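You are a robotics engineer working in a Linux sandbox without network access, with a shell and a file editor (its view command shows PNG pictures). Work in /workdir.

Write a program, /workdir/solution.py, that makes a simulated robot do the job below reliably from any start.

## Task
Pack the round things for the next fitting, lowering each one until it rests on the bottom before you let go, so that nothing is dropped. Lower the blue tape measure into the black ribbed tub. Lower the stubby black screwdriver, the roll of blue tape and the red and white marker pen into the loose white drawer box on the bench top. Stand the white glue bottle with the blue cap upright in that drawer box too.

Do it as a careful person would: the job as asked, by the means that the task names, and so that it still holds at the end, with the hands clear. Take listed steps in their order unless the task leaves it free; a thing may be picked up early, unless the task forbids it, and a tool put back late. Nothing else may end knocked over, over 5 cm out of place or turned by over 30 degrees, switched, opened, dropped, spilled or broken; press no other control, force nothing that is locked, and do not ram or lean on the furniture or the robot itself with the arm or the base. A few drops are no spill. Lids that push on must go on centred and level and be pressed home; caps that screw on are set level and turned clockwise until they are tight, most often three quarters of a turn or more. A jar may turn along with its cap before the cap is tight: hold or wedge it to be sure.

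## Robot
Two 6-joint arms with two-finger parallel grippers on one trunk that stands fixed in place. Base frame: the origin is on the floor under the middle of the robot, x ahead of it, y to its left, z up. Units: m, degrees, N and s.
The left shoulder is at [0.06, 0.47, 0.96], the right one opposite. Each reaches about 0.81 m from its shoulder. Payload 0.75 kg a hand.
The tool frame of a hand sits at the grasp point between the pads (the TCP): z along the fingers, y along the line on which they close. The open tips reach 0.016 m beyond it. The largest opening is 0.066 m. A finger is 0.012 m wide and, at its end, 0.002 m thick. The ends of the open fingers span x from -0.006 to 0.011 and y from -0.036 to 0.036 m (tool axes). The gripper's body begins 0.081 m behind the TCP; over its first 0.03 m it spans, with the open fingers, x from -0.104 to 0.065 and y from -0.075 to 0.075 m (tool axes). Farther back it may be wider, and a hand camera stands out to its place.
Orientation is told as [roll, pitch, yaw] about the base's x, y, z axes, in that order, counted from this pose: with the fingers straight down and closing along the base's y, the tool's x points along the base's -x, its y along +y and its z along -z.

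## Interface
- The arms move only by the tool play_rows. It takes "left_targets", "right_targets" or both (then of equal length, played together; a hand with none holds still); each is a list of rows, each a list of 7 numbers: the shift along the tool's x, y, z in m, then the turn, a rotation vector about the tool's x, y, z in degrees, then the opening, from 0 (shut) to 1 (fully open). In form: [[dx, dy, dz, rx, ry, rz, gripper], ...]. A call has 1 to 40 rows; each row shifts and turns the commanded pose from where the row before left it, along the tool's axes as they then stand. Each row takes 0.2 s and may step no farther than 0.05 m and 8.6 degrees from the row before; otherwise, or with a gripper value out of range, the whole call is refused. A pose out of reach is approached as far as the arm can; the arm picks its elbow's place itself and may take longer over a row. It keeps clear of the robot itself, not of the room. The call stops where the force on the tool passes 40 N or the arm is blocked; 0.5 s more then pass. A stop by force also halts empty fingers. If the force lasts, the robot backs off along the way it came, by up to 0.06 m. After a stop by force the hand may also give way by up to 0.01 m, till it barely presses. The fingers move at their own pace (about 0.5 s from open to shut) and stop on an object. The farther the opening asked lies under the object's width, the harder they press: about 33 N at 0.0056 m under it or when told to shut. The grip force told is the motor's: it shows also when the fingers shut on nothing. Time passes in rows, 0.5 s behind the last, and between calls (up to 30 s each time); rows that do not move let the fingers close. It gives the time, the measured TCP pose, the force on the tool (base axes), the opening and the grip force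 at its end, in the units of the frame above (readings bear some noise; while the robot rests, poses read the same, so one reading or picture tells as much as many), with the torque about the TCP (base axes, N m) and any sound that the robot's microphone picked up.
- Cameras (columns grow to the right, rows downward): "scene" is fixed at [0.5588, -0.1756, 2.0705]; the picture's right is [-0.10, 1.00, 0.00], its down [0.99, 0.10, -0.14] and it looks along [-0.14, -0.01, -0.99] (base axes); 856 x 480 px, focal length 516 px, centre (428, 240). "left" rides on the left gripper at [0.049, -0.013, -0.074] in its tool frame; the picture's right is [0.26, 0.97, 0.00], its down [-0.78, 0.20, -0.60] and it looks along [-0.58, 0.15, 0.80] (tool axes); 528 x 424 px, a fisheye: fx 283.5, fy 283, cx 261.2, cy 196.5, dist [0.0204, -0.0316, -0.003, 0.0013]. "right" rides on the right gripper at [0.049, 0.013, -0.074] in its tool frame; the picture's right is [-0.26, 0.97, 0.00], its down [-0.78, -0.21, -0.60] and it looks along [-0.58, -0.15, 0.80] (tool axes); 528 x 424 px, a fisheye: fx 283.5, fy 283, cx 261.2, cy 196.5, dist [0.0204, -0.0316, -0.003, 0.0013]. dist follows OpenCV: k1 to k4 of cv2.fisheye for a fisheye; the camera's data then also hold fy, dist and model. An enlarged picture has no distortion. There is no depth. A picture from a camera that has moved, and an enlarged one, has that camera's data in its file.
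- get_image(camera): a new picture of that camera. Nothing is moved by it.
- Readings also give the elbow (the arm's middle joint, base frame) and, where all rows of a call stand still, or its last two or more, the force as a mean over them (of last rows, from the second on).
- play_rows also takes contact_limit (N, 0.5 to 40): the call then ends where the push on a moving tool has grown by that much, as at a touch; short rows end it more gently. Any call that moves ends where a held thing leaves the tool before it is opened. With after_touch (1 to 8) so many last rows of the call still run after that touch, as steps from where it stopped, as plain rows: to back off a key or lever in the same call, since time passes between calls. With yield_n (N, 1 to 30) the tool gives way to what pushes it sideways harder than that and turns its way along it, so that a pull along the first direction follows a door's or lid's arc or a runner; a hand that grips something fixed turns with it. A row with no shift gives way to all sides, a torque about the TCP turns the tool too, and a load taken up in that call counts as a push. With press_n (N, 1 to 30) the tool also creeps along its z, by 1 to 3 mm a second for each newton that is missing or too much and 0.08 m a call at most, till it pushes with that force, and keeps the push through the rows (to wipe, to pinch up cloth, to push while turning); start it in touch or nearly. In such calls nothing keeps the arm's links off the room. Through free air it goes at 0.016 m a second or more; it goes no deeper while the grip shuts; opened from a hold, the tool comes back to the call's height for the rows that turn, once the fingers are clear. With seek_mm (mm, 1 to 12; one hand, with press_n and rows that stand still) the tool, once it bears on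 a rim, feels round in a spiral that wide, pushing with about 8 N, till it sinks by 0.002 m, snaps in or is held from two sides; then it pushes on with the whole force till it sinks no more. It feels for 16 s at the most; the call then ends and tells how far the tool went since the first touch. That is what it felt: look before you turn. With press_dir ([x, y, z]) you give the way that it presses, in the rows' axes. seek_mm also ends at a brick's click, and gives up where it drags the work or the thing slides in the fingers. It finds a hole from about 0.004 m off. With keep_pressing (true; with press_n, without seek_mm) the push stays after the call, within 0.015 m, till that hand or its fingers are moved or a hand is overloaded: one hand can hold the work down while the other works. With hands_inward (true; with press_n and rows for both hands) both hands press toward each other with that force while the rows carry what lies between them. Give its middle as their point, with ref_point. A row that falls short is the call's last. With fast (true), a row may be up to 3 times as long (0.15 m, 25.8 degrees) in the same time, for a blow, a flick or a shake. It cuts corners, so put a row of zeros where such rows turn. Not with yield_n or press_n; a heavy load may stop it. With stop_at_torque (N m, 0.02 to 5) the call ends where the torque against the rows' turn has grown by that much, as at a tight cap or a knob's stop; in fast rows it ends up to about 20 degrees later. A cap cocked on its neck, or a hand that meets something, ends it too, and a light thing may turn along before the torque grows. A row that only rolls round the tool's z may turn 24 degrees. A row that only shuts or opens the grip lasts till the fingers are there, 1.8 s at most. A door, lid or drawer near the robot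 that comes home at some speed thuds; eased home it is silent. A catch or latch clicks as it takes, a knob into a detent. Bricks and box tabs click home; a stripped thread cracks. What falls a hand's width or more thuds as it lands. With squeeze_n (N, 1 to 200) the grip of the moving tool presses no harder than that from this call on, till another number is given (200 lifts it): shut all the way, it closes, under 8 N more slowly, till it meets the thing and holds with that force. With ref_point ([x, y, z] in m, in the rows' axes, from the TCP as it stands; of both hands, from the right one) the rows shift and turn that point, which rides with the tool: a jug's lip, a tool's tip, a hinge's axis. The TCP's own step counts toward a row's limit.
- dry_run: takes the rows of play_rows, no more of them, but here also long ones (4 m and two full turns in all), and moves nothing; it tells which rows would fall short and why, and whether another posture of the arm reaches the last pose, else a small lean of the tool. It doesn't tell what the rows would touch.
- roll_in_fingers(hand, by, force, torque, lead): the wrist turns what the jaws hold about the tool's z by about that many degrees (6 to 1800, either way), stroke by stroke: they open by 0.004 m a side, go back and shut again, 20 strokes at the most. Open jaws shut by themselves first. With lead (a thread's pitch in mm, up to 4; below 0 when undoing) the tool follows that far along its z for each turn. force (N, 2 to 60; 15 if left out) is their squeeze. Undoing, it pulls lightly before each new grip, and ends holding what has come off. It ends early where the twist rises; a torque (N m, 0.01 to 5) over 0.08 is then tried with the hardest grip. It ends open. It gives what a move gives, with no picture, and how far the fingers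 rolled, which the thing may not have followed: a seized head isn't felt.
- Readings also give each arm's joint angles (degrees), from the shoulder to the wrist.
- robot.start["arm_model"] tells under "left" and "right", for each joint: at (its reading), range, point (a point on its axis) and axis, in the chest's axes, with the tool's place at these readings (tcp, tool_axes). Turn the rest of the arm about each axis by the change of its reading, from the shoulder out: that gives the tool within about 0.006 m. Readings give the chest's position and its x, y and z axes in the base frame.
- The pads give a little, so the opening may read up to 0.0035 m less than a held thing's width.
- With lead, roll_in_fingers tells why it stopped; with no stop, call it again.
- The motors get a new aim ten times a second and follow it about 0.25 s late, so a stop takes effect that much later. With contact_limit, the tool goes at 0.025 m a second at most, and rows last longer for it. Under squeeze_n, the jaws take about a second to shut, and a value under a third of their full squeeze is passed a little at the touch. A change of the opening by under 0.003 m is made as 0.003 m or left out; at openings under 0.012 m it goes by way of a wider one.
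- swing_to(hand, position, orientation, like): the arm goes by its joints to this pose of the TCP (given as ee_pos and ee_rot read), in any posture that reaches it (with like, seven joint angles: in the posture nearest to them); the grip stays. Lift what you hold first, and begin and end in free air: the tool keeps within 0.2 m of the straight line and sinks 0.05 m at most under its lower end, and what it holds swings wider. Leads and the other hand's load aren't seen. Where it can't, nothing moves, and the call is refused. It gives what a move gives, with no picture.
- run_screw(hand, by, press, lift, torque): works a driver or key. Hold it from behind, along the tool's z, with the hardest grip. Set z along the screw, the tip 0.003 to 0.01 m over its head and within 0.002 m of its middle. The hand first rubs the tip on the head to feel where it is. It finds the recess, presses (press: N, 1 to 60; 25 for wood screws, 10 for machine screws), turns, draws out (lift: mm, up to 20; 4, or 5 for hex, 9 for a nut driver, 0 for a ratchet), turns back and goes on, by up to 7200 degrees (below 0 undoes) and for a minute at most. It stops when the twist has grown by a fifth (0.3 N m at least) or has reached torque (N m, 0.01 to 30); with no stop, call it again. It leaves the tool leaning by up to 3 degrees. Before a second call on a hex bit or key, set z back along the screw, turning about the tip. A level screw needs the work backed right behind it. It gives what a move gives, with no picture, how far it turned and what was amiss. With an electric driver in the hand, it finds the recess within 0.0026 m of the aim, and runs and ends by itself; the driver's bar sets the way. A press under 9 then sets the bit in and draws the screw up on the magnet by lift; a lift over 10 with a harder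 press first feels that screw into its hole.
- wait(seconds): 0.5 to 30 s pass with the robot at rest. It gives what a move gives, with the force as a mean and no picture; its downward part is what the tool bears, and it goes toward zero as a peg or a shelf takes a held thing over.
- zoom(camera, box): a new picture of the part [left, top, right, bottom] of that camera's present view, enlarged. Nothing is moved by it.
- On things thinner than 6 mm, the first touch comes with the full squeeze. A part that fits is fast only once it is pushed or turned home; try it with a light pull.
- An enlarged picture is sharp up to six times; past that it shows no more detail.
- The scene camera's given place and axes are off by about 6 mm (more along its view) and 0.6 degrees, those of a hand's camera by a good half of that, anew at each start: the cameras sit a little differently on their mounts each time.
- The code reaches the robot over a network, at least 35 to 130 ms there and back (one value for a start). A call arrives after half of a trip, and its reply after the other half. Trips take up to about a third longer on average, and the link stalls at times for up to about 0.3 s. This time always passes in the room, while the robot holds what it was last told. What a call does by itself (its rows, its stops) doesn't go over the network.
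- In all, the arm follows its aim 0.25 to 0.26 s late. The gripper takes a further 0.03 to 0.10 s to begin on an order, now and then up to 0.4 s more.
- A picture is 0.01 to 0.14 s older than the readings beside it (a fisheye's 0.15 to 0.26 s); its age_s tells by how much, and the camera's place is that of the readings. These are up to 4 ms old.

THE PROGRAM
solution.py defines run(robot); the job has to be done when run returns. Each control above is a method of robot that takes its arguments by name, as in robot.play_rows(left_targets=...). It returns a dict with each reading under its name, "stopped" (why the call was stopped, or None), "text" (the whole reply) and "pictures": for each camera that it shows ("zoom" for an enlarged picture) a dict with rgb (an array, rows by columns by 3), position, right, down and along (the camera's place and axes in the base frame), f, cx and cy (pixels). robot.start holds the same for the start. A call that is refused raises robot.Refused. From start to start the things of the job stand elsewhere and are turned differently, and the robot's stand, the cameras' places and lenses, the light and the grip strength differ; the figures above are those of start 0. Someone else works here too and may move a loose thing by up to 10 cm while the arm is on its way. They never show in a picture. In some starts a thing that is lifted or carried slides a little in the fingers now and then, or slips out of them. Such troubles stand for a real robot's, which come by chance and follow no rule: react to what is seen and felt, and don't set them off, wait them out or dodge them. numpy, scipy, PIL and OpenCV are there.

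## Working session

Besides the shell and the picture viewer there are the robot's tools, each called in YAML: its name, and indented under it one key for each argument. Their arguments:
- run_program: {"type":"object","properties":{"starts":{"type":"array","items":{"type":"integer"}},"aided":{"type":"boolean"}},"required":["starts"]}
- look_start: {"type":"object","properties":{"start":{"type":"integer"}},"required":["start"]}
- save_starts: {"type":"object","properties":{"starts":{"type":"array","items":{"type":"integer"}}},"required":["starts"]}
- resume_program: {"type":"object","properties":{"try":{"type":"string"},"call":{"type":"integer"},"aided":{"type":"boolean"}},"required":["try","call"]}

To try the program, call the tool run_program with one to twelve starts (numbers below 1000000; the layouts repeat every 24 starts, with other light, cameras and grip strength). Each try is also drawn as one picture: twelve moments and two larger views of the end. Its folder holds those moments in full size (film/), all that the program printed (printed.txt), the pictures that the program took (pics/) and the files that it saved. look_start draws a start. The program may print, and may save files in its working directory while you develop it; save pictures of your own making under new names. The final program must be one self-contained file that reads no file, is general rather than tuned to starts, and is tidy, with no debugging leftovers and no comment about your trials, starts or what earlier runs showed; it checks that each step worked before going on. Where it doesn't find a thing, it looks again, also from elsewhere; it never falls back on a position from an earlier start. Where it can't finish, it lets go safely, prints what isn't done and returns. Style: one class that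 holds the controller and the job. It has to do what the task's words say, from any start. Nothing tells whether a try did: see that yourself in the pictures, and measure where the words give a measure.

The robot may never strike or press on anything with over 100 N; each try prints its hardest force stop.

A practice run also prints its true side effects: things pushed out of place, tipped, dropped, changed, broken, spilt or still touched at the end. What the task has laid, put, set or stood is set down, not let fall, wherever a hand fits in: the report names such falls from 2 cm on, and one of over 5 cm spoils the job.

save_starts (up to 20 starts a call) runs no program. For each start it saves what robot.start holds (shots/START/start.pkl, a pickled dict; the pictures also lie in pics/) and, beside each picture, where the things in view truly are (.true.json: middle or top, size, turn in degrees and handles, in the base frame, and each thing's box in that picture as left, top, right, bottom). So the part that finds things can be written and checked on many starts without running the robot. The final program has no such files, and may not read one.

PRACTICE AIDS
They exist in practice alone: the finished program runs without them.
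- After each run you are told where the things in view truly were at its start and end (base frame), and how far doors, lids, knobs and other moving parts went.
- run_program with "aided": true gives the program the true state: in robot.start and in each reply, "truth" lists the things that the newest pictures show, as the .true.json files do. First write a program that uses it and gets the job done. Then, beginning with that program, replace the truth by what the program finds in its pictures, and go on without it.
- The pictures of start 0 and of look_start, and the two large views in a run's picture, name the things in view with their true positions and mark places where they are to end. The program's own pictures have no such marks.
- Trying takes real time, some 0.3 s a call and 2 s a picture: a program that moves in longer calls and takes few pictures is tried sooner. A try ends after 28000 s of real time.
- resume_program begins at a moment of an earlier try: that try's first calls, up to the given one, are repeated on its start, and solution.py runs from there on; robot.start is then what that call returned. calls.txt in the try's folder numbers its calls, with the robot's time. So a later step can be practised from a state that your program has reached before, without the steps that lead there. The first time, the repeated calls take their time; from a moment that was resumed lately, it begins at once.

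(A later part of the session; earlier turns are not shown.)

View /workdir/runs/043_start179/film.png

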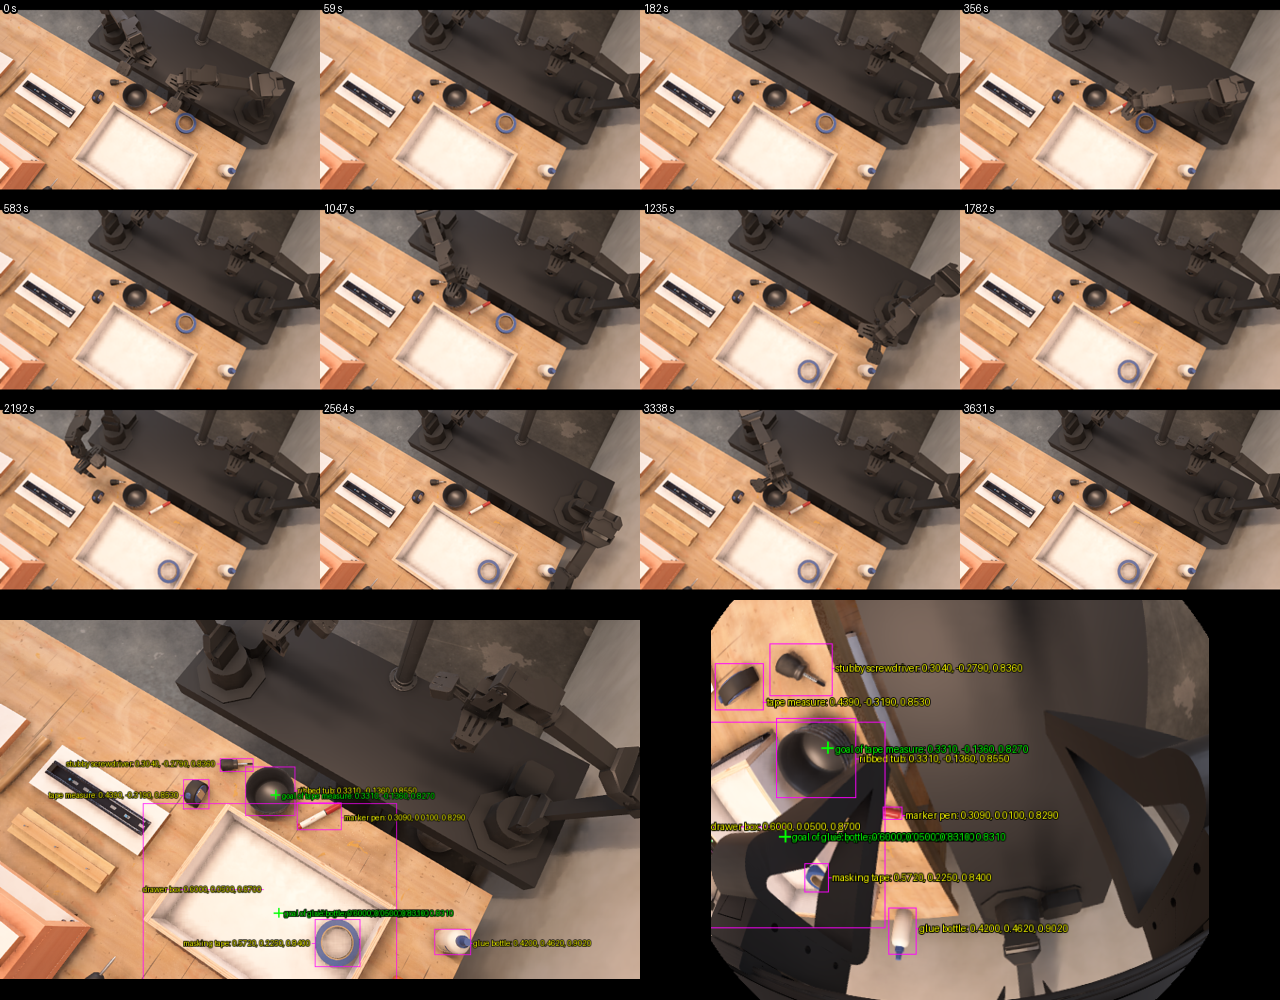

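run_program:
  starts: [60000,60001,60002,60003,60004,60005,60006,60007,60008,60009,60010,60011]

```text
start 60000: the program ran to its end; ended at 439 s after 265 calls; force stops 0; side effects: none; picture: runs/044_start60000/film.png
truly, at the start (base frame, m): tape measure middle [0.579, -0.294, 0.853], turned 94.0 degrees; ribbed tub middle [0.382, -0.168, 0.855], turned -4.0 degrees; stubby screwdriver middle [0.455, -0.418, 0.836], turned 84.0 degrees; drawer box middle [0.65, 0.05, 0.87], turned -90.0 degrees; masking tape middle [0.359, 0.338, 0.832], turned -177.0 degrees; marker pen middle [0.352, 0.017, 0.829], turned -22.0 degrees; glue bottle middle [0.523, 0.384, 0.902], turned -99.0 degrees; glue bottle cap middle [0.523, 0.384, 0.976], turned -99.0 degrees
truly, at the end (base frame, m): tape measure middle [0.384, -0.165, 0.857], turned 0.0 degrees; ribbed tub middle [0.382, -0.168, 0.855], turned -4.0 degrees; stubby screwdriver middle [0.69, 0.189, 0.844], turned -1.0 degrees; drawer box middle [0.65, 0.05, 0.87], turned -90.0 degrees; masking tape middle [0.608, 0.073, 0.84], turned -119.0 degrees; marker pen middle [0.596, 0.191, 0.837], turned -45.0 degrees; glue bottle middle [0.546, 0.156, 0.91], turned -144.0 degrees
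truly, parts that move: left release lever of the drawer box slides from 0 (shut) to 4 (open) mm: -0 at the start, -0 to -0 on the way, -0 at the end; first runner screw slides from 0 (shut) to 12 (open) mm: 0 at the start, 0 to 0 on the way, 0 at the end; second runner screw slides from 0 (shut) to 12 (open) mm: 0 at the start, 0 to 0 on the way, 0 at the end; right release lever of the drawer box slides from 0 (shut) to 4 (open) mm: -0 at the start, -0 to -0 on the way, -0 at the end; drill chuck turns from 0 (shut) to 360 (open) degrees: 0 at the start, 0 to 0 on the way, 0 at the end; drill battery release button turns from 0 (shut) to 12 (open) degrees: -0 at the start, -0 to -0 on the way, -0 at the end; first nail slides from 0 (shut) to 14 (open) mm: 0 at the start, 0 to 0 on the way, 0 at the end; spare battery release button turns from 0 (shut) to 12 (open) degrees: -0 at the start, -0 to -0 on the way, -0 at the end

start 60001: the program ran to its end; ended at 378 s after 226 calls; force stops 0; side effects: none; picture: runs/044_start60001/film.png
truly, at the start (base frame, m): tape measure middle [0.421, -0.33, 0.853], turned -83.0 degrees; ribbed tub middle [0.33, -0.143, 0.855], turned 0.0 degrees; stubby screwdriver middle [0.288, -0.34, 0.836], turned 156.0 degrees; drawer box middle [0.643, 0.033, 0.87], turned 85.0 degrees; masking tape middle [0.332, 0.332, 0.832], turned -27.0 degrees; marker pen middle [0.354, 0.061, 0.829], turned 35.0 degrees; glue bottle middle [0.404, 0.479, 0.902], turned -146.0 degrees; glue bottle cap middle [0.404, 0.479, 0.976], turned -146.0 degrees
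truly, at the end (base frame, m): tape measure middle [0.332, -0.14, 0.857], turned 0.0 degrees; ribbed tub middle [0.33, -0.143, 0.855], turned 0.0 degrees; stubby screwdriver middle [0.599, -0.083, 0.844], turned -129.0 degrees; drawer box middle [0.643, 0.033, 0.87], turned 85.0 degrees; masking tape middle [0.615, 0.07, 0.84], turned 60.0 degrees; marker pen middle [0.625, 0.175, 0.837], turned 0.0 degrees; glue bottle middle [0.557, 0.23, 0.91], turned 119.0 degrees
truly, parts that move: right release lever of the drawer box slides from 0 (shut) to 4 (open) mm: -0 at the start, -0 to -0 on the way, -0 at the end; first runner screw slides from 0 (shut) to 12 (open) mm: 0 at the start, 0 to 0 on the way, 0 at the end; second runner screw slides from 0 (shut) to 12 (open) mm: 0 at the start, 0 to 0 on the way, 0 at the end; left release lever of the drawer box slides from 0 (shut) to 4 (open) mm: -0 at the start, -0 to -0 on the way, -0 at the end; first nail slides from 0 (shut) to 14 (open) mm: 0 at the start, 0 to 0 on the way, 0 at the end; drill chuck turns from 0 (shut) to 360 (open) degrees: 0 at the start, 0 to 0 on the way, 0 at the end; drill battery release button turns from 0 (shut) to 12 (open) degrees: -0 at the start, -0 to -0 on the way, -0 at the end; drill trigger slides from 0 (shut) to 8 (open) mm: -0 at the start, -0 to -0 on the way, -0 at the end

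start 60002: the program ran to its end; ended at 375 s after 222 calls; force stops 0; side effects: none; picture: runs/044_start60002/film.png
truly, at the start (base frame, m): tape measure middle [0.44, -0.348, 0.853], turned -122.0 degrees; ribbed tub middle [0.336, -0.163, 0.855], turned 86.0 degrees; stubby screwdriver middle [0.316, -0.367, 0.836], turned 54.0 degrees; drawer box middle [0.6, 0.05, 0.87], turned -90.0 degrees; masking tape middle [0.326, 0.202, 0.832], turned -128.0 degrees; marker pen middle [0.303, 0.002, 0.829], turned -55.0 degrees; glue bottle middle [0.451, 0.491, 0.902], turned -165.0 degrees
truly, at the end (base frame, m): tape measure middle [0.337, -0.162, 0.857], turned -180.0 degrees; ribbed tub middle [0.336, -0.163, 0.855], turned 86.0 degrees; stubby screwdriver middle [0.54, -0.109, 0.844], turned 91.0 degrees; drawer box middle [0.6, 0.05, 0.87], turned -90.0 degrees; masking tape middle [0.545, 0.058, 0.84], turned -171.0 degrees; marker pen middle [0.553, 0.167, 0.837], turned -31.0 degrees; glue bottle middle [0.599, 0.234, 0.91], turned 144.0 degrees
truly, parts that move: left release lever of the drawer box slides from 0 (shut) to 4 (open) mm: -0 at the start, -0 to -0 on the way, -0 at the end; first runner screw slides from 0 (shut) to 12 (open) mm: 0 at the start, 0 to 0 on the way, 0 at the end; right release lever of the drawer box slides from 0 (shut) to 4 (open) mm: -0 at the start, -0 to -0 on the way, -0 at the end; second runner screw slides from 0 (shut) to 12 (open) mm: 0 at the start, 0 to 0 on the way, 0 at the end; second nail slides from 0 (shut) to 14 (open) mm: 0 at the start, 0 to 0 on the way, 0 at the end; drill chuck turns from 0 (shut) to 360 (open) degrees: 0 at the start, 0 to 0 on the way, 0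 at the end; drill battery release button turns from 0 (shut) to 12 (open) degrees: -0 at the start, -0 to -0 on the way, -0 at the end; drill trigger slides from 0 (shut) to 8 (open) mm: -0 at the start, -0 to -0 on the way, -0 at the end

start 60003: the program ran to its end; ended at 383 s after 223 calls; force stops 0; side effects: none; picture: runs/044_start60003/film.png
truly, at the start (base frame, m): tape measure middle [0.594, -0.292, 0.853], turned -95.0 degrees; ribbed tub middle [0.38, -0.131, 0.855], turned 108.0 degrees; stubby screwdriver middle [0.34, -0.388, 0.836], turned 100.0 degrees; drawer box middle [0.65, 0.05, 0.87], turned -90.0 degrees; masking tape middle [0.381, 0.345, 0.832], turned 174.0 degrees; marker pen middle [0.401, 0.071, 0.829], turned -103.0 degrees; glue bottle middle [0.515, 0.415, 0.902], turned -88.0 degrees; glue bottle cap middle [0.515, 0.415, 0.976], turned -88.0 degrees; side panel middle [0.645, -0.55, 0.835], turned -90.0 degrees
truly, at the end (base frame, m): tape measure middle [0.376, -0.13, 0.857], turned 135.0 degrees; ribbed tub middle [0.38, -0.131, 0.855], turned 108.0 degrees; stubby screwdriver middle [0.637, -0.07, 0.844], turned 14.0 degrees; drawer box middle [0.65, 0.05, 0.87], turned -90.0 degrees; masking tape middle [0.594, 0.072, 0.84], turned 106.0 degrees; marker pen middle [0.588, 0.198, 0.837], turned 136.0 degrees; glue bottle middle [0.649, 0.23, 0.91], turned -133.0 degrees
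truly, parts that move: left release lever of the drawer box slides from 0 (shut) to 4 (open) mm: -0 at the start, -0 to -0 on the way, -0 at the end; first runner screw slides from 0 (shut) to 12 (open) mm: 0 at the start, 0 to 0 on the way, 0 at the end; second runner screw slides from 0 (shut) to 12 (open) mm: 0 at the start, 0 to 0 on the way, 0 at the end; right release lever of the drawer box slides from 0 (shut) to 4 (open) mm: -0 at the start, -0 to -0 on the way, -0 at the end; drill chuck turns from 0 (shut) to 360 (open) degrees: 0 at the start, 0 to 0 on the way, 0 at the end; drill battery release button turns from 0 (shut) to 12 (open) degrees: -0 at the start, -0 to -0 on the way, -0 at the end; drill trigger slides from 0 (shut) to 8 (open) mm: -0 at the start, -0 to -0 on the way, -0 at the end; first nail slides from 0 (shut) to 14 (open) mm: 0 at the start, 0 to 0 on the way, 0 at the end

start 60004: the program ran to its end; ended at 399 s after 225 calls; force stops 0; side effects: none; picture: runs/044_start60004/film.png
truly, at the start (base frame, m): tape measure middle [0.341, -0.286, 0.853], turned 79.0 degrees; ribbed tub middle [0.276, -0.056, 0.855], turned -94.0 degrees; stubby screwdriver middle [0.289, -0.172, 0.836], turned -4.0 degrees; drawer box middle [0.55, 0.1, 0.87], turned -90.0 degrees; masking tape middle [0.285, 0.32, 0.832], turned 13.0 degrees; marker pen middle [0.292, 0.127, 0.829], turned 23.0 degrees; glue bottle middle [0.262, 0.475, 0.902], turned -159.0 degrees; glue bottle cap middle [0.262, 0.475, 0.976], turned -159.0 degrees
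truly, at the end (base frame, m): tape measure middle [0.276, -0.057, 0.857], turned 15.0 degrees; ribbed tub middle [0.276, -0.056, 0.855], turned -94.0 degrees; stubby screwdriver middle [0.539, -0.019, 0.844], turned 9.0 degrees; drawer box middle [0.55, 0.1, 0.87], turned -90.0 degrees; masking tape middle [0.481, 0.134, 0.84], turned -26.0 degrees; marker pen middle [0.516, 0.244, 0.837], turned 136.0 degrees; glue bottle middle [0.596, 0.253, 0.91], turned -129.0 degrees
truly, parts that move: first runner screw slides from 0 (shut) to 12 (open) mm: 0 at the start, 0 to 0 on the way, 0 at the end; second runner screw slides from 0 (shut) to 12 (open) mm: 0 at the start, 0 to 0 on the way, 0 at the end; third runner screw slides from 0 (shut) to 12 (open) mm: 0 at the start, 0 to 0 on the way, 0 at the end; right release lever of the drawer box slides from 0 (shut) to 4 (open) mm: -0 at the start, -0 to -0 on the way, -0 at the end; first nail slides from 0 (shut) to 14 (open) mm: 0 at the start, 0 to 0 on the way, 0 at the end; drill chuck turns from 0 (shut) to 360 (open) degrees: 0 at the start, 0 to 0 on the way, 0 at the end; drill battery release button turns from 0 (shut) to 12 (open) degrees: -0 at the start, -0 to -0 on the way, -0 at the end; drill trigger slides from 0 (shut) to 8 (open) mm: -0 at the start, -0 to -0 on the way, -0 at the end

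start 60005: the program ran to its end; ended at 360 s after 226 calls; force stops 0; side effects: none; picture: runs/044_start60005/film.png
truly, at the start (base frame, m): tape measure middle [0.581, -0.267, 0.853], turned 3.0 degrees; ribbed tub middle [0.371, -0.153, 0.855], turned 3.0 degrees; stubby screwdriver middle [0.44, -0.371, 0.836], turned 172.0 degrees; drawer box middle [0.65, 0.05, 0.87], turned -90.0 degrees; masking tape middle [0.371, 0.205, 0.832], turned -117.0 degrees; marker pen middle [0.356, 0.031, 0.829], turned 0.0 degrees; glue bottle middle [0.454, 0.424, 0.902], turned -169.0 degrees; glue bottle cap middle [0.454, 0.424, 0.976], turned -169.0 degrees
truly, at the end (base frame, m): tape measure middle [0.373, -0.151, 0.857], turned 0.0 degrees; ribbed tub middle [0.371, -0.153, 0.855], turned 3.0 degrees; stubby screwdriver middle [0.589, -0.077, 0.844], turned -174.0 degrees; drawer box middle [0.65, 0.05, 0.87], turned -90.0 degrees; masking tape middle [0.608, 0.072, 0.84], turned -150.0 degrees; marker pen middle [0.621, 0.179, 0.837], turned -1.0 degrees; glue bottle middle [0.594, 0.24, 0.91], turned 151.0 degrees
truly, parts that move: left release lever of the drawer box slides from 0 (shut) to 4 (open) mm: -0 at the start, -0 to -0 on the way, -0 at the end; first runner screw slides from 0 (shut) to 12 (open) mm: 0 at the start, 0 to 0 on the way, 0 at the end; second runner screw slides from 0 (shut) to 12 (open) mm: 0 at the start, 0 to 0 on the way, 0 at the end; right release lever of the drawer box slides from 0 (shut) to 4 (open) mm: -0 at the start, -0 to -0 on the way, -0 at the end; drill chuck turns from 0 (shut) to 360 (open) degrees: 0 at the start, 0 to 0 on the way, 0 at the end; drill battery release button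 turns from 0 (shut) to 12 (open) degrees: -0 at the start, -0 to -0 on the way, -0 at the end; third runner screw slides from 0 (shut) to 12 (open) mm: 0 at the start, 0 to 0 on the way, 0 at the end; drill trigger slides from 0 (shut) to 8 (open) mm: -0 at the start, -0 to -0 on the way, -0 at the end

start 60006: the program ran to its end; ended at 740 s after 350 calls; force stops 0; side effects: none; picture: runs/044_start60006/film.png
truly, at the start (base frame, m): tape measure middle [0.348, -0.174, 0.853], turned 159.0 degrees; ribbed tub middle [0.322, -0.018, 0.855], turned -161.0 degrees; stubby screwdriver middle [0.454, -0.279, 0.836], turned -176.0 degrees; drawer box middle [0.615, 0.157, 0.87], turned 86.0 degrees; masking tape middle [0.324, 0.343, 0.832], turned 156.0 degrees; marker pen middle [0.296, 0.142, 0.829], turned 45.0 degrees; glue bottle middle [0.457, 0.512, 0.902], turned -49.0 degrees; glue bottle cap middle [0.457, 0.512, 0.976], turned -49.0 degrees; side panel middle [0.595, -0.45, 0.835], turned -90.0 degrees
truly, at the end (base frame, m): tape measure middle [0.318, -0.015, 0.857], turned -16.0 degrees; ribbed tub middle [0.322, -0.018, 0.855], turned -161.0 degrees; stubby screwdriver middle [0.621, 0.218, 0.842], turned -39.0 degrees; drawer box middle [0.615, 0.157, 0.87], turned 86.0 degrees; masking tape middle [0.547, 0.118, 0.84], turned 71.0 degrees; marker pen middle [0.569, 0.296, 0.837], turned 179.0 degrees; glue bottle middle [0.525, 0.213, 0.91], turned -41.0 degrees
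truly, parts that move: first runner screw slides from 0 (shut) to 12 (open) mm: 0 at the start, 0 to 0 on the way, 0 at the end; left release lever of the drawer box slides from 0 (shut) to 4 (open) mm: -0 at the start, -0 to -0 on the way, -0 at the end; second runner screw slides from 0 (shut) to 12 (open) mm: 0 at the start, 0 to 0 on the way, 0 at the end; third runner screw slides from 0 (shut) to 12 (open) mm: 0 at the start, 0 to 0 on the way, 0 at the end; first nail slides from 0 (shut) to 14 (open) mm: 0 at the start, 0 to 0 on the way, 0 at the end; drill chuck turns from 0 (shut) to 360 (open) degrees: 0 at the start, 0 to 0 on the way, 0 at the end; right release lever of the drawer box slides from 0 (shut) to 4 (open) mm: -0 at the start, -0 to -0 on the way, -0 at the end
Trouble: the screwdriver can't be reached
Trouble: the screwdriver has slipped out of the fingers
Trouble: something is in the way of the right hand
Trouble: something is in the way of the right hand
Trouble: something is in the way of the right hand
Trouble: the screwdriver is no longer where it was

start 60007: the program ran to its end; ended at 382 s after 225 calls; force stops 0; side effects: none; picture: runs/044_start60007/film.png
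truly, at the start (base frame, m): tape measure middle [0.399, -0.281, 0.853], turned 170.0 degrees; ribbed tub middle [0.304, -0.166, 0.855], turned -174.0 degrees; stubby screwdriver middle [0.444, -0.376, 0.836], turned -168.0 degrees; drawer box middle [0.6, 0.05, 0.87], turned -90.0 degrees; masking tape middle [0.324, 0.349, 0.832], turned -141.0 degrees; marker pen middle [0.311, 0.002, 0.829], turned 118.0 degrees; glue bottle middle [0.498, 0.436, 0.902], turned -16.0 degrees; glue bottle cap middle [0.498, 0.436, 0.976], turned -16.0 degrees
truly, at the end (base frame, m): tape measure middle [0.305, -0.164, 0.857], turned 134.0 degrees; ribbed tub middle [0.304, -0.166, 0.855], turned -174.0 degrees; stubby screwdriver middle [0.529, -0.105, 0.844], turned 90.0 degrees; drawer box middle [0.6, 0.05, 0.87], turned -90.0 degrees; masking tape middle [0.545, 0.059, 0.84], turned -88.0 degrees; marker pen middle [0.556, 0.171, 0.837], turned 150.0 degrees; glue bottle middle [0.588, 0.23, 0.91], turned -27.0 degrees
truly, parts that move: left release lever of the drawer box slides from 0 (shut) to 4 (open) mm: -0 at the start, -0 to -0 on the way, -0 at the end; first runner screw slides from 0 (shut) to 12 (open) mm: 0 at the start, 0 to 0 on the way, 0 at the end; second runner screw slides from 0 (shut) to 12 (open) mm: 0 at the start, 0 to 0 on the way, 0 at the end; right release lever of the drawer box slides from 0 (shut) to 4 (open) mm: -0 at the start, -0 to -0 on the way, -0 at the end; third runner screw slides from 0 (shut) to 12 (open) mm: 0 at the start, 0 to 0 on the way, 0 at the end; first nail slides from 0 (shut) to 14 (open) mm: 0 at the start, 0 to 0 on the way, 0 at the end; drill chuck turns from 0 (shut) to 360 (open) degrees: 0 at the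 start, 0 to 0 on the way, 0 at the end; drill battery release button turns from 0 (shut) to 12 (open) degrees: -0 at the start, -0 to -0 on the way, -0 at the end

start 60008: the program ran to its end; ended at 405 s after 235 calls; force stops 0; side effects: none; picture: runs/044_start60008/film.png
truly, at the start (base frame, m): tape measure middle [0.417, -0.321, 0.853], turned 64.0 degrees; ribbed tub middle [0.33, -0.15, 0.855], turned -90.0 degrees; stubby screwdriver middle [0.306, -0.282, 0.836], turned 118.0 degrees; drawer box middle [0.6, 0.05, 0.87], turned -90.0 degrees; masking tape middle [0.331, 0.296, 0.832], turned -171.0 degrees; marker pen middle [0.294, 0.083, 0.829], turned 136.0 degrees; glue bottle middle [0.46, 0.405, 0.902], turned 5.0 degrees; glue bottle cap middle [0.46, 0.405, 0.976], turned 5.0 degrees
truly, at the end (base frame, m): tape measure middle [0.328, -0.149, 0.857], turned -1.0 degrees; ribbed tub middle [0.33, -0.15, 0.855], turned -90.0 degrees; stubby screwdriver middle [0.583, -0.067, 0.844], turned 19.0 degrees; drawer box middle [0.6, 0.05, 0.87], turned -90.0 degrees; masking tape middle [0.542, 0.059, 0.84], turned 131.0 degrees; marker pen middle [0.553, 0.168, 0.837], turned 165.0 degrees; glue bottle middle [0.602, 0.226, 0.91], turned -36.0 degrees
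truly, parts that move: left release lever of the drawer box slides from 0 (shut) to 4 (open) mm: -0 at the start, -0 to -0 on the way, -0 at the end; first runner screw slides from 0 (shut) to 12 (open) mm: 0 at the start, 0 to 0 on the way, 0 at the end; second runner screw slides from 0 (shut) to 12 (open) mm: 0 at the start, 0 to 0 on the way, 0 at the end; right release lever of the drawer box slides from 0 (shut) to 4 (open) mm: -0 at the start, -0 to -0 on the way, -0 at the end; first nail slides from 0 (shut) to 14 (open) mm: 0 at the start, 0 to 0 on the way, 0 at the end; second nail slides from 0 (shut) to 14 (open) mm: 0 at the start, 0 to 0 on the way, 0 at the end; drill chuck turns from 0 (shut) to 360 (open) degrees: 0 at the start, 0 to 0 on the way, 0 at the end; drill battery release button turns from 0 (shut) to 12 (open) degrees: -0 at the start, -0 to -0 on the way, -0 at the end
Trouble: the marker is no longer where it was

start 60009: the program ran to its end; ended at 456 s after 275 calls; force stops 0; side effects: none; picture: runs/044_start60009/film.png
truly, at the start (base frame, m): tape measure middle [0.445, -0.28, 0.853], turned 67.0 degrees; ribbed tub middle [0.309, -0.081, 0.855], turned -5.0 degrees; stubby screwdriver middle [0.315, -0.33, 0.836], turned 141.0 degrees; drawer box middle [0.678, 0.096, 0.87], turned 86.0 degrees; masking tape middle [0.411, 0.349, 0.832], turned 87.0 degrees; marker pen middle [0.377, 0.156, 0.829], turned -124.0 degrees; glue bottle middle [0.425, 0.549, 0.902], turned -149.0 degrees; glue bottle cap middle [0.425, 0.549, 0.976], turned -149.0 degrees
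truly, at the end (base frame, m): tape measure middle [0.306, -0.08, 0.857], turned 0.0 degrees; ribbed tub middle [0.309, -0.081, 0.855], turned -5.0 degrees; stubby screwdriver middle [0.711, 0.238, 0.844], turned 1.0 degrees; drawer box middle [0.678, 0.096, 0.87], turned 86.0 degrees; masking tape middle [0.606, 0.267, 0.84], turned -105.0 degrees; marker pen middle [0.659, 0.143, 0.838], turned 165.0 degrees; glue bottle middle [0.581, 0.086, 0.91], turned 121.0 degrees
truly, parts that move: first runner screw slides from 0 (shut) to 12 (open) mm: 0 at the start, 0 to 0 on the way, 0 at the end; second runner screw slides from 0 (shut) to 12 (open) mm: 0 at the start, 0 to 0 on the way, 0 at the end; third runner screw slides from 0 (shut) to 12 (open) mm: 0 at the start, 0 to 0 on the way, 0 at the end; left release lever of the drawer box slides from 0 (shut) to 4 (open) mm: -0 at the start, -0 to -0 on the way, -0 at the end; first nail slides from 0 (shut) to 14 (open) mm: 0 at the start, 0 to 0 on the way, 0 at the end; second nail slides from 0 (shut) to 14 (open) mm: 0 at the start, 0 to 0 on the way, 0 at the end; spare battery release button turns from 0 (shut) to 12 (open) degrees: -0 at the start, -0 to -0 on the way, -0 at the end; drill chuck turns from 0 (shut) to 360 (open) degrees: 0 at the start, 0 to 0 on the way, 0 at the end
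Trouble: the marker is no longer where it was

start 60010: the program ran to its end; ended at 459 s after 237 calls; force stops 0; side effects: none; picture: runs/044_start60010/film.png
truly, at the start (base frame, m): tape measure middle [0.415, -0.214, 0.853], turned -125.0 degrees; ribbed tub middle [0.259, -0.051, 0.855], turned 80.0 degrees; stubby screwdriver middle [0.219, -0.241, 0.836], turned 87.0 degrees; drawer box middle [0.55, 0.1, 0.87], turned -90.0 degrees; masking tape middle [0.251, 0.252, 0.832], turned -85.0 degrees; marker pen middle [0.243, 0.106, 0.829], turned -73.0 degrees; glue bottle middle [0.276, 0.439, 0.902], turned -72.0 degrees; glue bottle cap middle [0.276, 0.439, 0.976], turned -72.0 degrees
truly, at the end (base frame, m): tape measure middle [0.259, -0.054, 0.857], turned 166.0 degrees; ribbed tub middle [0.259, -0.051, 0.855], turned 80.0 degrees; stubby screwdriver middle [0.492, -0.052, 0.844], turned -90.0 degrees; drawer box middle [0.55, 0.1, 0.87], turned -90.0 degrees; masking tape middle [0.48, 0.125, 0.84], turned 64.0 degrees; marker pen middle [0.505, 0.241, 0.837], turned -45.0 degrees; glue bottle middle [0.595, 0.261, 0.91], turned -152.0 degrees
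truly, parts that move: first runner screw slides from 0 (shut) to 12 (open) mm: 0 at the start, 0 to 0 on the way, 0 at the end; second runner screw slides from 0 (shut) to 12 (open) mm: 0 at the start, 0 to 0 on the way, 0 at the end; third runner screw slides from 0 (shut) to 12 (open) mm: 0 at the start, 0 to 0 on the way, 0 at the end; right release lever of the drawer box slides from 0 (shut) to 4 (open) mm: -0 at the start, -0 to -0 on the way, -0 at the end; first nail slides from 0 (shut) to 14 (open) mm: 0 at the start, 0 to 0 on the way, 0 at the end; drill chuck turns from 0 (shut) to 360 (open) degrees: 0 at the start, 0 to 0 on the way, 0 at the end; drill battery release button turns from 0 (shut) to 12 (open) degrees: -0 at the start, -0 to -0 on the way, -0 at the end; drill trigger slides from 0 (shut) to 8 (open) mm: -0 at the start, -0 to -0 on the way, -0 at the end
Trouble: the screwdriver can't be reached
Trouble: the tape roll is no longer where it was

start 60011: the program ran to its end; ended at 387 s after 234 calls; force stops 0; side effects: none; picture: runs/044_start60011/film.png
truly, at the start (base frame, m): tape measure middle [0.439, -0.319, 0.853], turned 6.0 degrees; ribbed tub middle [0.331, -0.136, 0.855], turned -14.0 degrees; stubby screwdriver middle [0.304, -0.279, 0.836], turned 128.0 degrees; drawer box middle [0.6, 0.05, 0.87], turned -90.0 degrees; masking tape middle [0.308, 0.177, 0.832], turned -146.0 degrees; marker pen middle [0.309, 0.01, 0.829], turned 151.0 degrees; glue bottle middle [0.42, 0.462, 0.902], turned 123.0 degrees; glue bottle cap middle [0.42, 0.462, 0.976], turned 123.0 degrees
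truly, at the end (base frame, m): tape measure middle [0.331, -0.136, 0.857], turned 0.0 degrees; ribbed tub middle [0.331, -0.136, 0.855], turned -14.0 degrees; stubby screwdriver middle [0.586, -0.067, 0.844], turned 16.0 degrees; drawer box middle [0.6, 0.05, 0.87], turned -90.0 degrees; masking tape middle [0.547, 0.059, 0.84], turned -170.0 degrees; marker pen middle [0.555, 0.17, 0.837], turned 150.0 degrees; glue bottle middle [0.587, 0.232, 0.91], turned 68.0 degrees
truly, parts that move: left release lever of the drawer box slides from 0 (shut) to 4 (open) mm: -0 at the start, -0 to -0 on the way, -0 at the end; first runner screw slides from 0 (shut) to 12 (open) mm: 0 at the start, 0 to 0 on the way, 0 at the end; second runner screw slides from 0 (shut) to 12 (open) mm: 0 at the start, 0 to 0 on the way, 0 at the end; right release lever of the drawer box slides from 0 (shut) to 4 (open) mm: -0 at the start, -0 to -0 on the way, -0 at the end; drill chuck turns from 0 (shut) to 360 (open) degrees: 0 at the start, 0 to 0 on the way, 0 at the end; drill battery release button turns from 0 (shut) to 12 (open) degrees: -0 at the start, -0 to -0 on the way, -0 at the end; drill trigger slides from 0 (shut) to 8 (open) mm: -0 at the start, -0 to -0 on the way, -0 at the end; first nail slides from 0 (shut) to 14 (open) mm: 0 at the start, 0 to 0 on the way, 0 at the end
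Trouble: the tape roll is no longer where it was
```

```bash
cd /workdir/runs/044_start60006; ls . film; ls pics | wc -l; ls pics | sed -n 1,6p; sed -n 66,175p calls.txt | grep -v zoom | cut -c1-110 | awk '{printf "%s | ", $0} END {print ""}' | cut -c1-4500
```

```text
.:
calls.txt
film
film.png
pics
printed.txt
solution.py

film:
00_0s.png
01_38s.png
02_75s.png
03_96s.png
04_118s.png
05_252s.png
06_286s.png
07_408s.png
08_497s.png
09_565s.png
10_691s.png
11_740s.png
256
000_left.json
000_left.png
000_right.json
000_right.png
000_scene.json
000_scene.png
74 182.4 s play_rows | 75 182.5 s get_image | 76 183.3 s get_image | 77 185.2 s play_rows | 78 185.3 s get_image | 79 186.7 s play_rows | 80 186.8 s get_image | 81 188.2 s play_rows | 82 188.3 s get_image | 83 189.6 s play_rows | 84 189.7 s get_image | 85 197.1 s play_rows | 86 198.3 s play_rows | 87 199.5 s play_rows | 88 200.8 s play_rows | 89 202.0 s play_rows | 90 203.4 s play_rows | 91 204.6 s play_rows | 92 205.8 s play_rows | 93 207.0 s play_rows | 94 209.0 s play_rows | 95 211.4 s play_rows | 96 213.1 s wait | 97 214.1 s swing_to | 98 217.7 s play_rows | 103 252.2 s play_rows | 104 252.3 s get_image | 105 253.0 s get_image | 106 254.8 s play_rows | 107 254.9 s get_image | 108 256.4 s play_rows | 109 256.5 s get_image | 110 257.9 s play_rows | 111 258.0 s get_image | 112 259.3 s play_rows | 113 259.4 s get_image | 114 266.2 s play_rows | 115 267.4 s play_rows | 116 268.6 s play_rows | 117 269.9 s play_rows | 118 271.1 s play_rows | 119 272.3 s play_rows | 120 273.5 s play_rows | 121 274.7 s play_rows | 122 275.9 s play_rows | 123 277.7 s play_rows | 124 280.1 s play_rows | 125 284.2 s play_rows | 126 286.2 s play_rows | 127 286.3 s get_image | 128 287.0 s get_image | 129 288.3 s play_rows | 130 289.9 s play_rows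 | 131 293.4 s play_rows | 136 325.8 s play_rows | 137 327.0 s play_rows | 138 327.1 s get_image | 139 327.8 s get_image | 140 329.1 s play_rows | 141 330.7 s play_rows | 142 334.1 s play_rows | 147 364.6 s play_rows | 148 365.8 s play_rows | 149 365.9 s get_image | 150 366.6 s get_image | 151 368.0 s play_rows | 152 369.6 s play_rows | 153 373.1 s play_rows | 158 407.1 s play_rows | 159 408.1 s play_rows | 160 408.2 s get_image | 161 409.0 s get_image | 162 410.2 s play_rows | 163 411.5 s play_rows | 164 412.5 s play_rows | 165 413.5 s play_rows | 166 414.5 s play_rows | 167 415.5 s play_rows | 168 416.7 s play_rows | 169 417.7 s play_rows | 170 418.8 s play_rows | 171 420.0 s play_rows | 172 421.2 s play_rows | 173 422.2 s play_rows | 174 423.2 s play_rows | 175 425.0 s play_rows | 
```

View /workdir/runs/044_start60006/film.png

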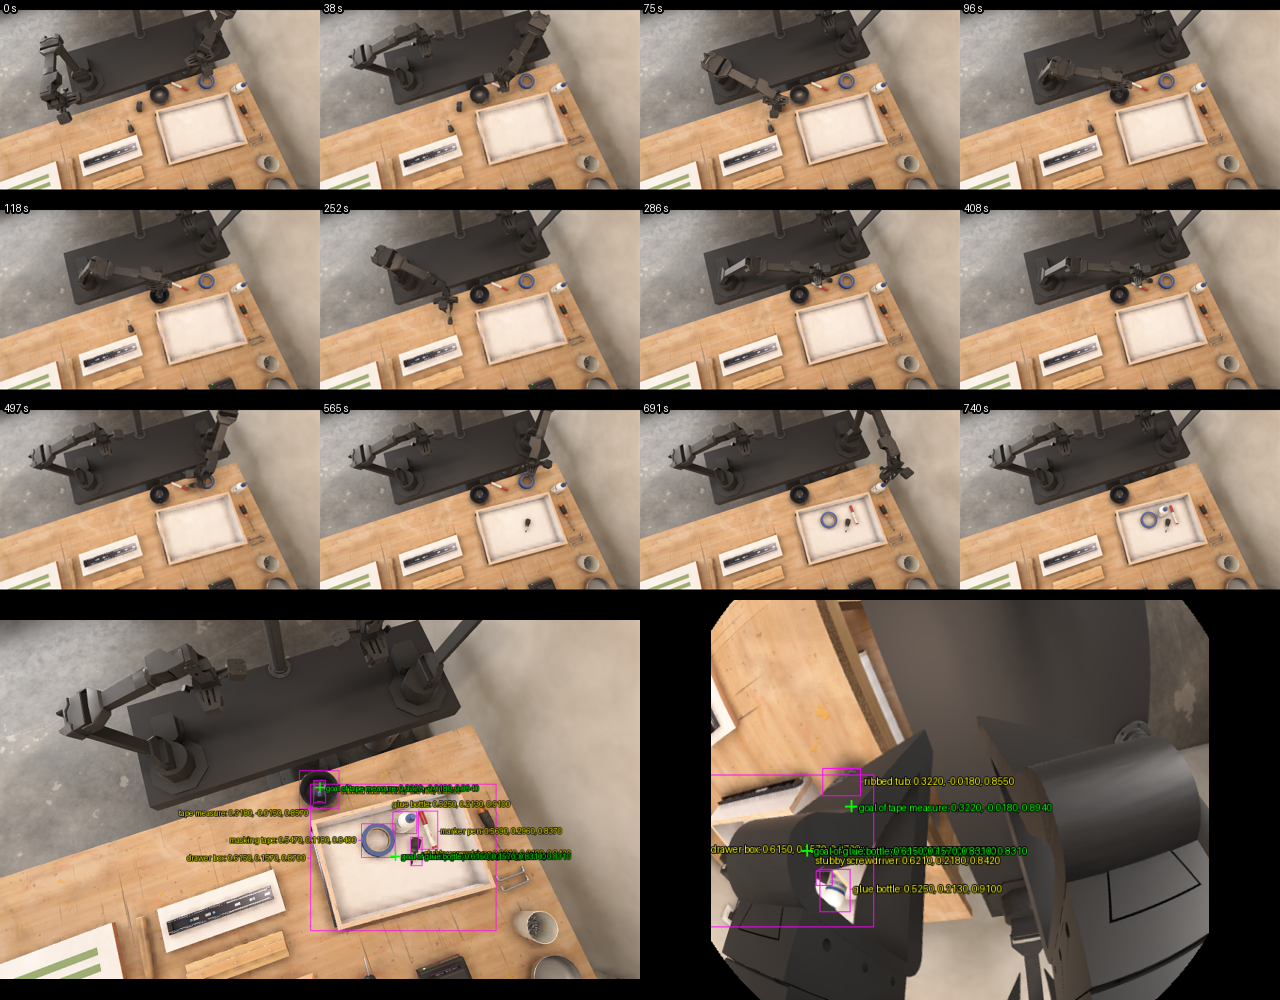

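```bash
cd /workdir; ls; wc -l solution.py; cat runs/044_start60006/printed.txt; sed -n 78,175p runs/044_start60006/calls.txt | cut -c1-220
```

```text
__pycache__
dev
pics
runs
shots
solution.py
start0
viz
1324 solution.py
Trouble: the screwdriver can't be reached
Trouble: the screwdriver has slipped out of the fingers
Trouble: something is in the way of the right hand
Trouble: something is in the way of the right hand
Trouble: something is in the way of the right hand
Trouble: the screwdriver is no longer where it was
78 185.3 s get_image
79 186.7 s play_rows
80 186.8 s get_image
81 188.2 s play_rows
82 188.3 s get_image
83 189.6 s play_rows
84 189.7 s get_image
85 197.1 s play_rows
86 198.3 s play_rows
87 199.5 s play_rows
88 200.8 s play_rows
89 202.0 s play_rows
90 203.4 s play_rows
91 204.6 s play_rows
92 205.8 s play_rows
93 207.0 s play_rows
94 209.0 s play_rows
95 211.4 s play_rows
96 213.1 s wait
97 214.1 s swing_to
98 217.7 s play_rows
99 217.8 s zoom
100 217.9 s zoom
101 218.0 s zoom
102 218.2 s zoom
103 252.2 s play_rows
104 252.3 s get_image
105 253.0 s get_image
106 254.8 s play_rows
107 254.9 s get_image
108 256.4 s play_rows
109 256.5 s get_image
110 257.9 s play_rows
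111 258.0 s get_image
112 259.3 s play_rows
113 259.4 s get_image
114 266.2 s play_rows
115 267.4 s play_rows
116 268.6 s play_rows
117 269.9 s play_rows
118 271.1 s play_rows
119 272.3 s play_rows
120 273.5 s play_rows
121 274.7 s play_rows
122 275.9 s play_rows
123 277.7 s play_rows
124 280.1 s play_rows
125 284.2 s play_rows
126 286.2 s play_rows
127 286.3 s get_image
128 287.0 s get_image
129 288.3 s play_rows
130 289.9 s play_rows
131 293.4 s play_rows
132 293.5 s zoom
133 293.6 s zoom
134 293.7 s zoom
135 293.8 s zoom
136 325.8 s play_rows
137 327.0 s play_rows
138 327.1 s get_image
139 327.8 s get_image
140 329.1 s play_rows
141 330.7 s play_rows
142 334.1 s play_rows
143 334.2 s zoom
144 334.3 s zoom
145 334.4 s zoom
146 334.6 s zoom
147 364.6 s play_rows
148 365.8 s play_rows
149 365.9 s get_image
150 366.6 s get_image
151 368.0 s play_rows
152 369.6 s play_rows
153 373.1 s play_rows
154 373.1 s zoom
155 373.3 s zoom
156 373.4 s zoom
157 373.5 s zoom
158 407.1 s play_rows
159 408.1 s play_rows
160 408.2 s get_image
161 409.0 s get_image
162 410.2 s play_rows
163 411.5 s play_rows
164 412.5 s play_rows
165 413.5 s play_rows
166 414.5 s play_rows
167 415.5 s play_rows
168 416.7 s play_rows
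169 417.7 s play_rows
170 418.8 s play_rows
171 420.0 s play_rows
172 421.2 s play_rows
173 422.2 s play_rows
174 423.2 s play_rows
175 425.0 s play_rows
```

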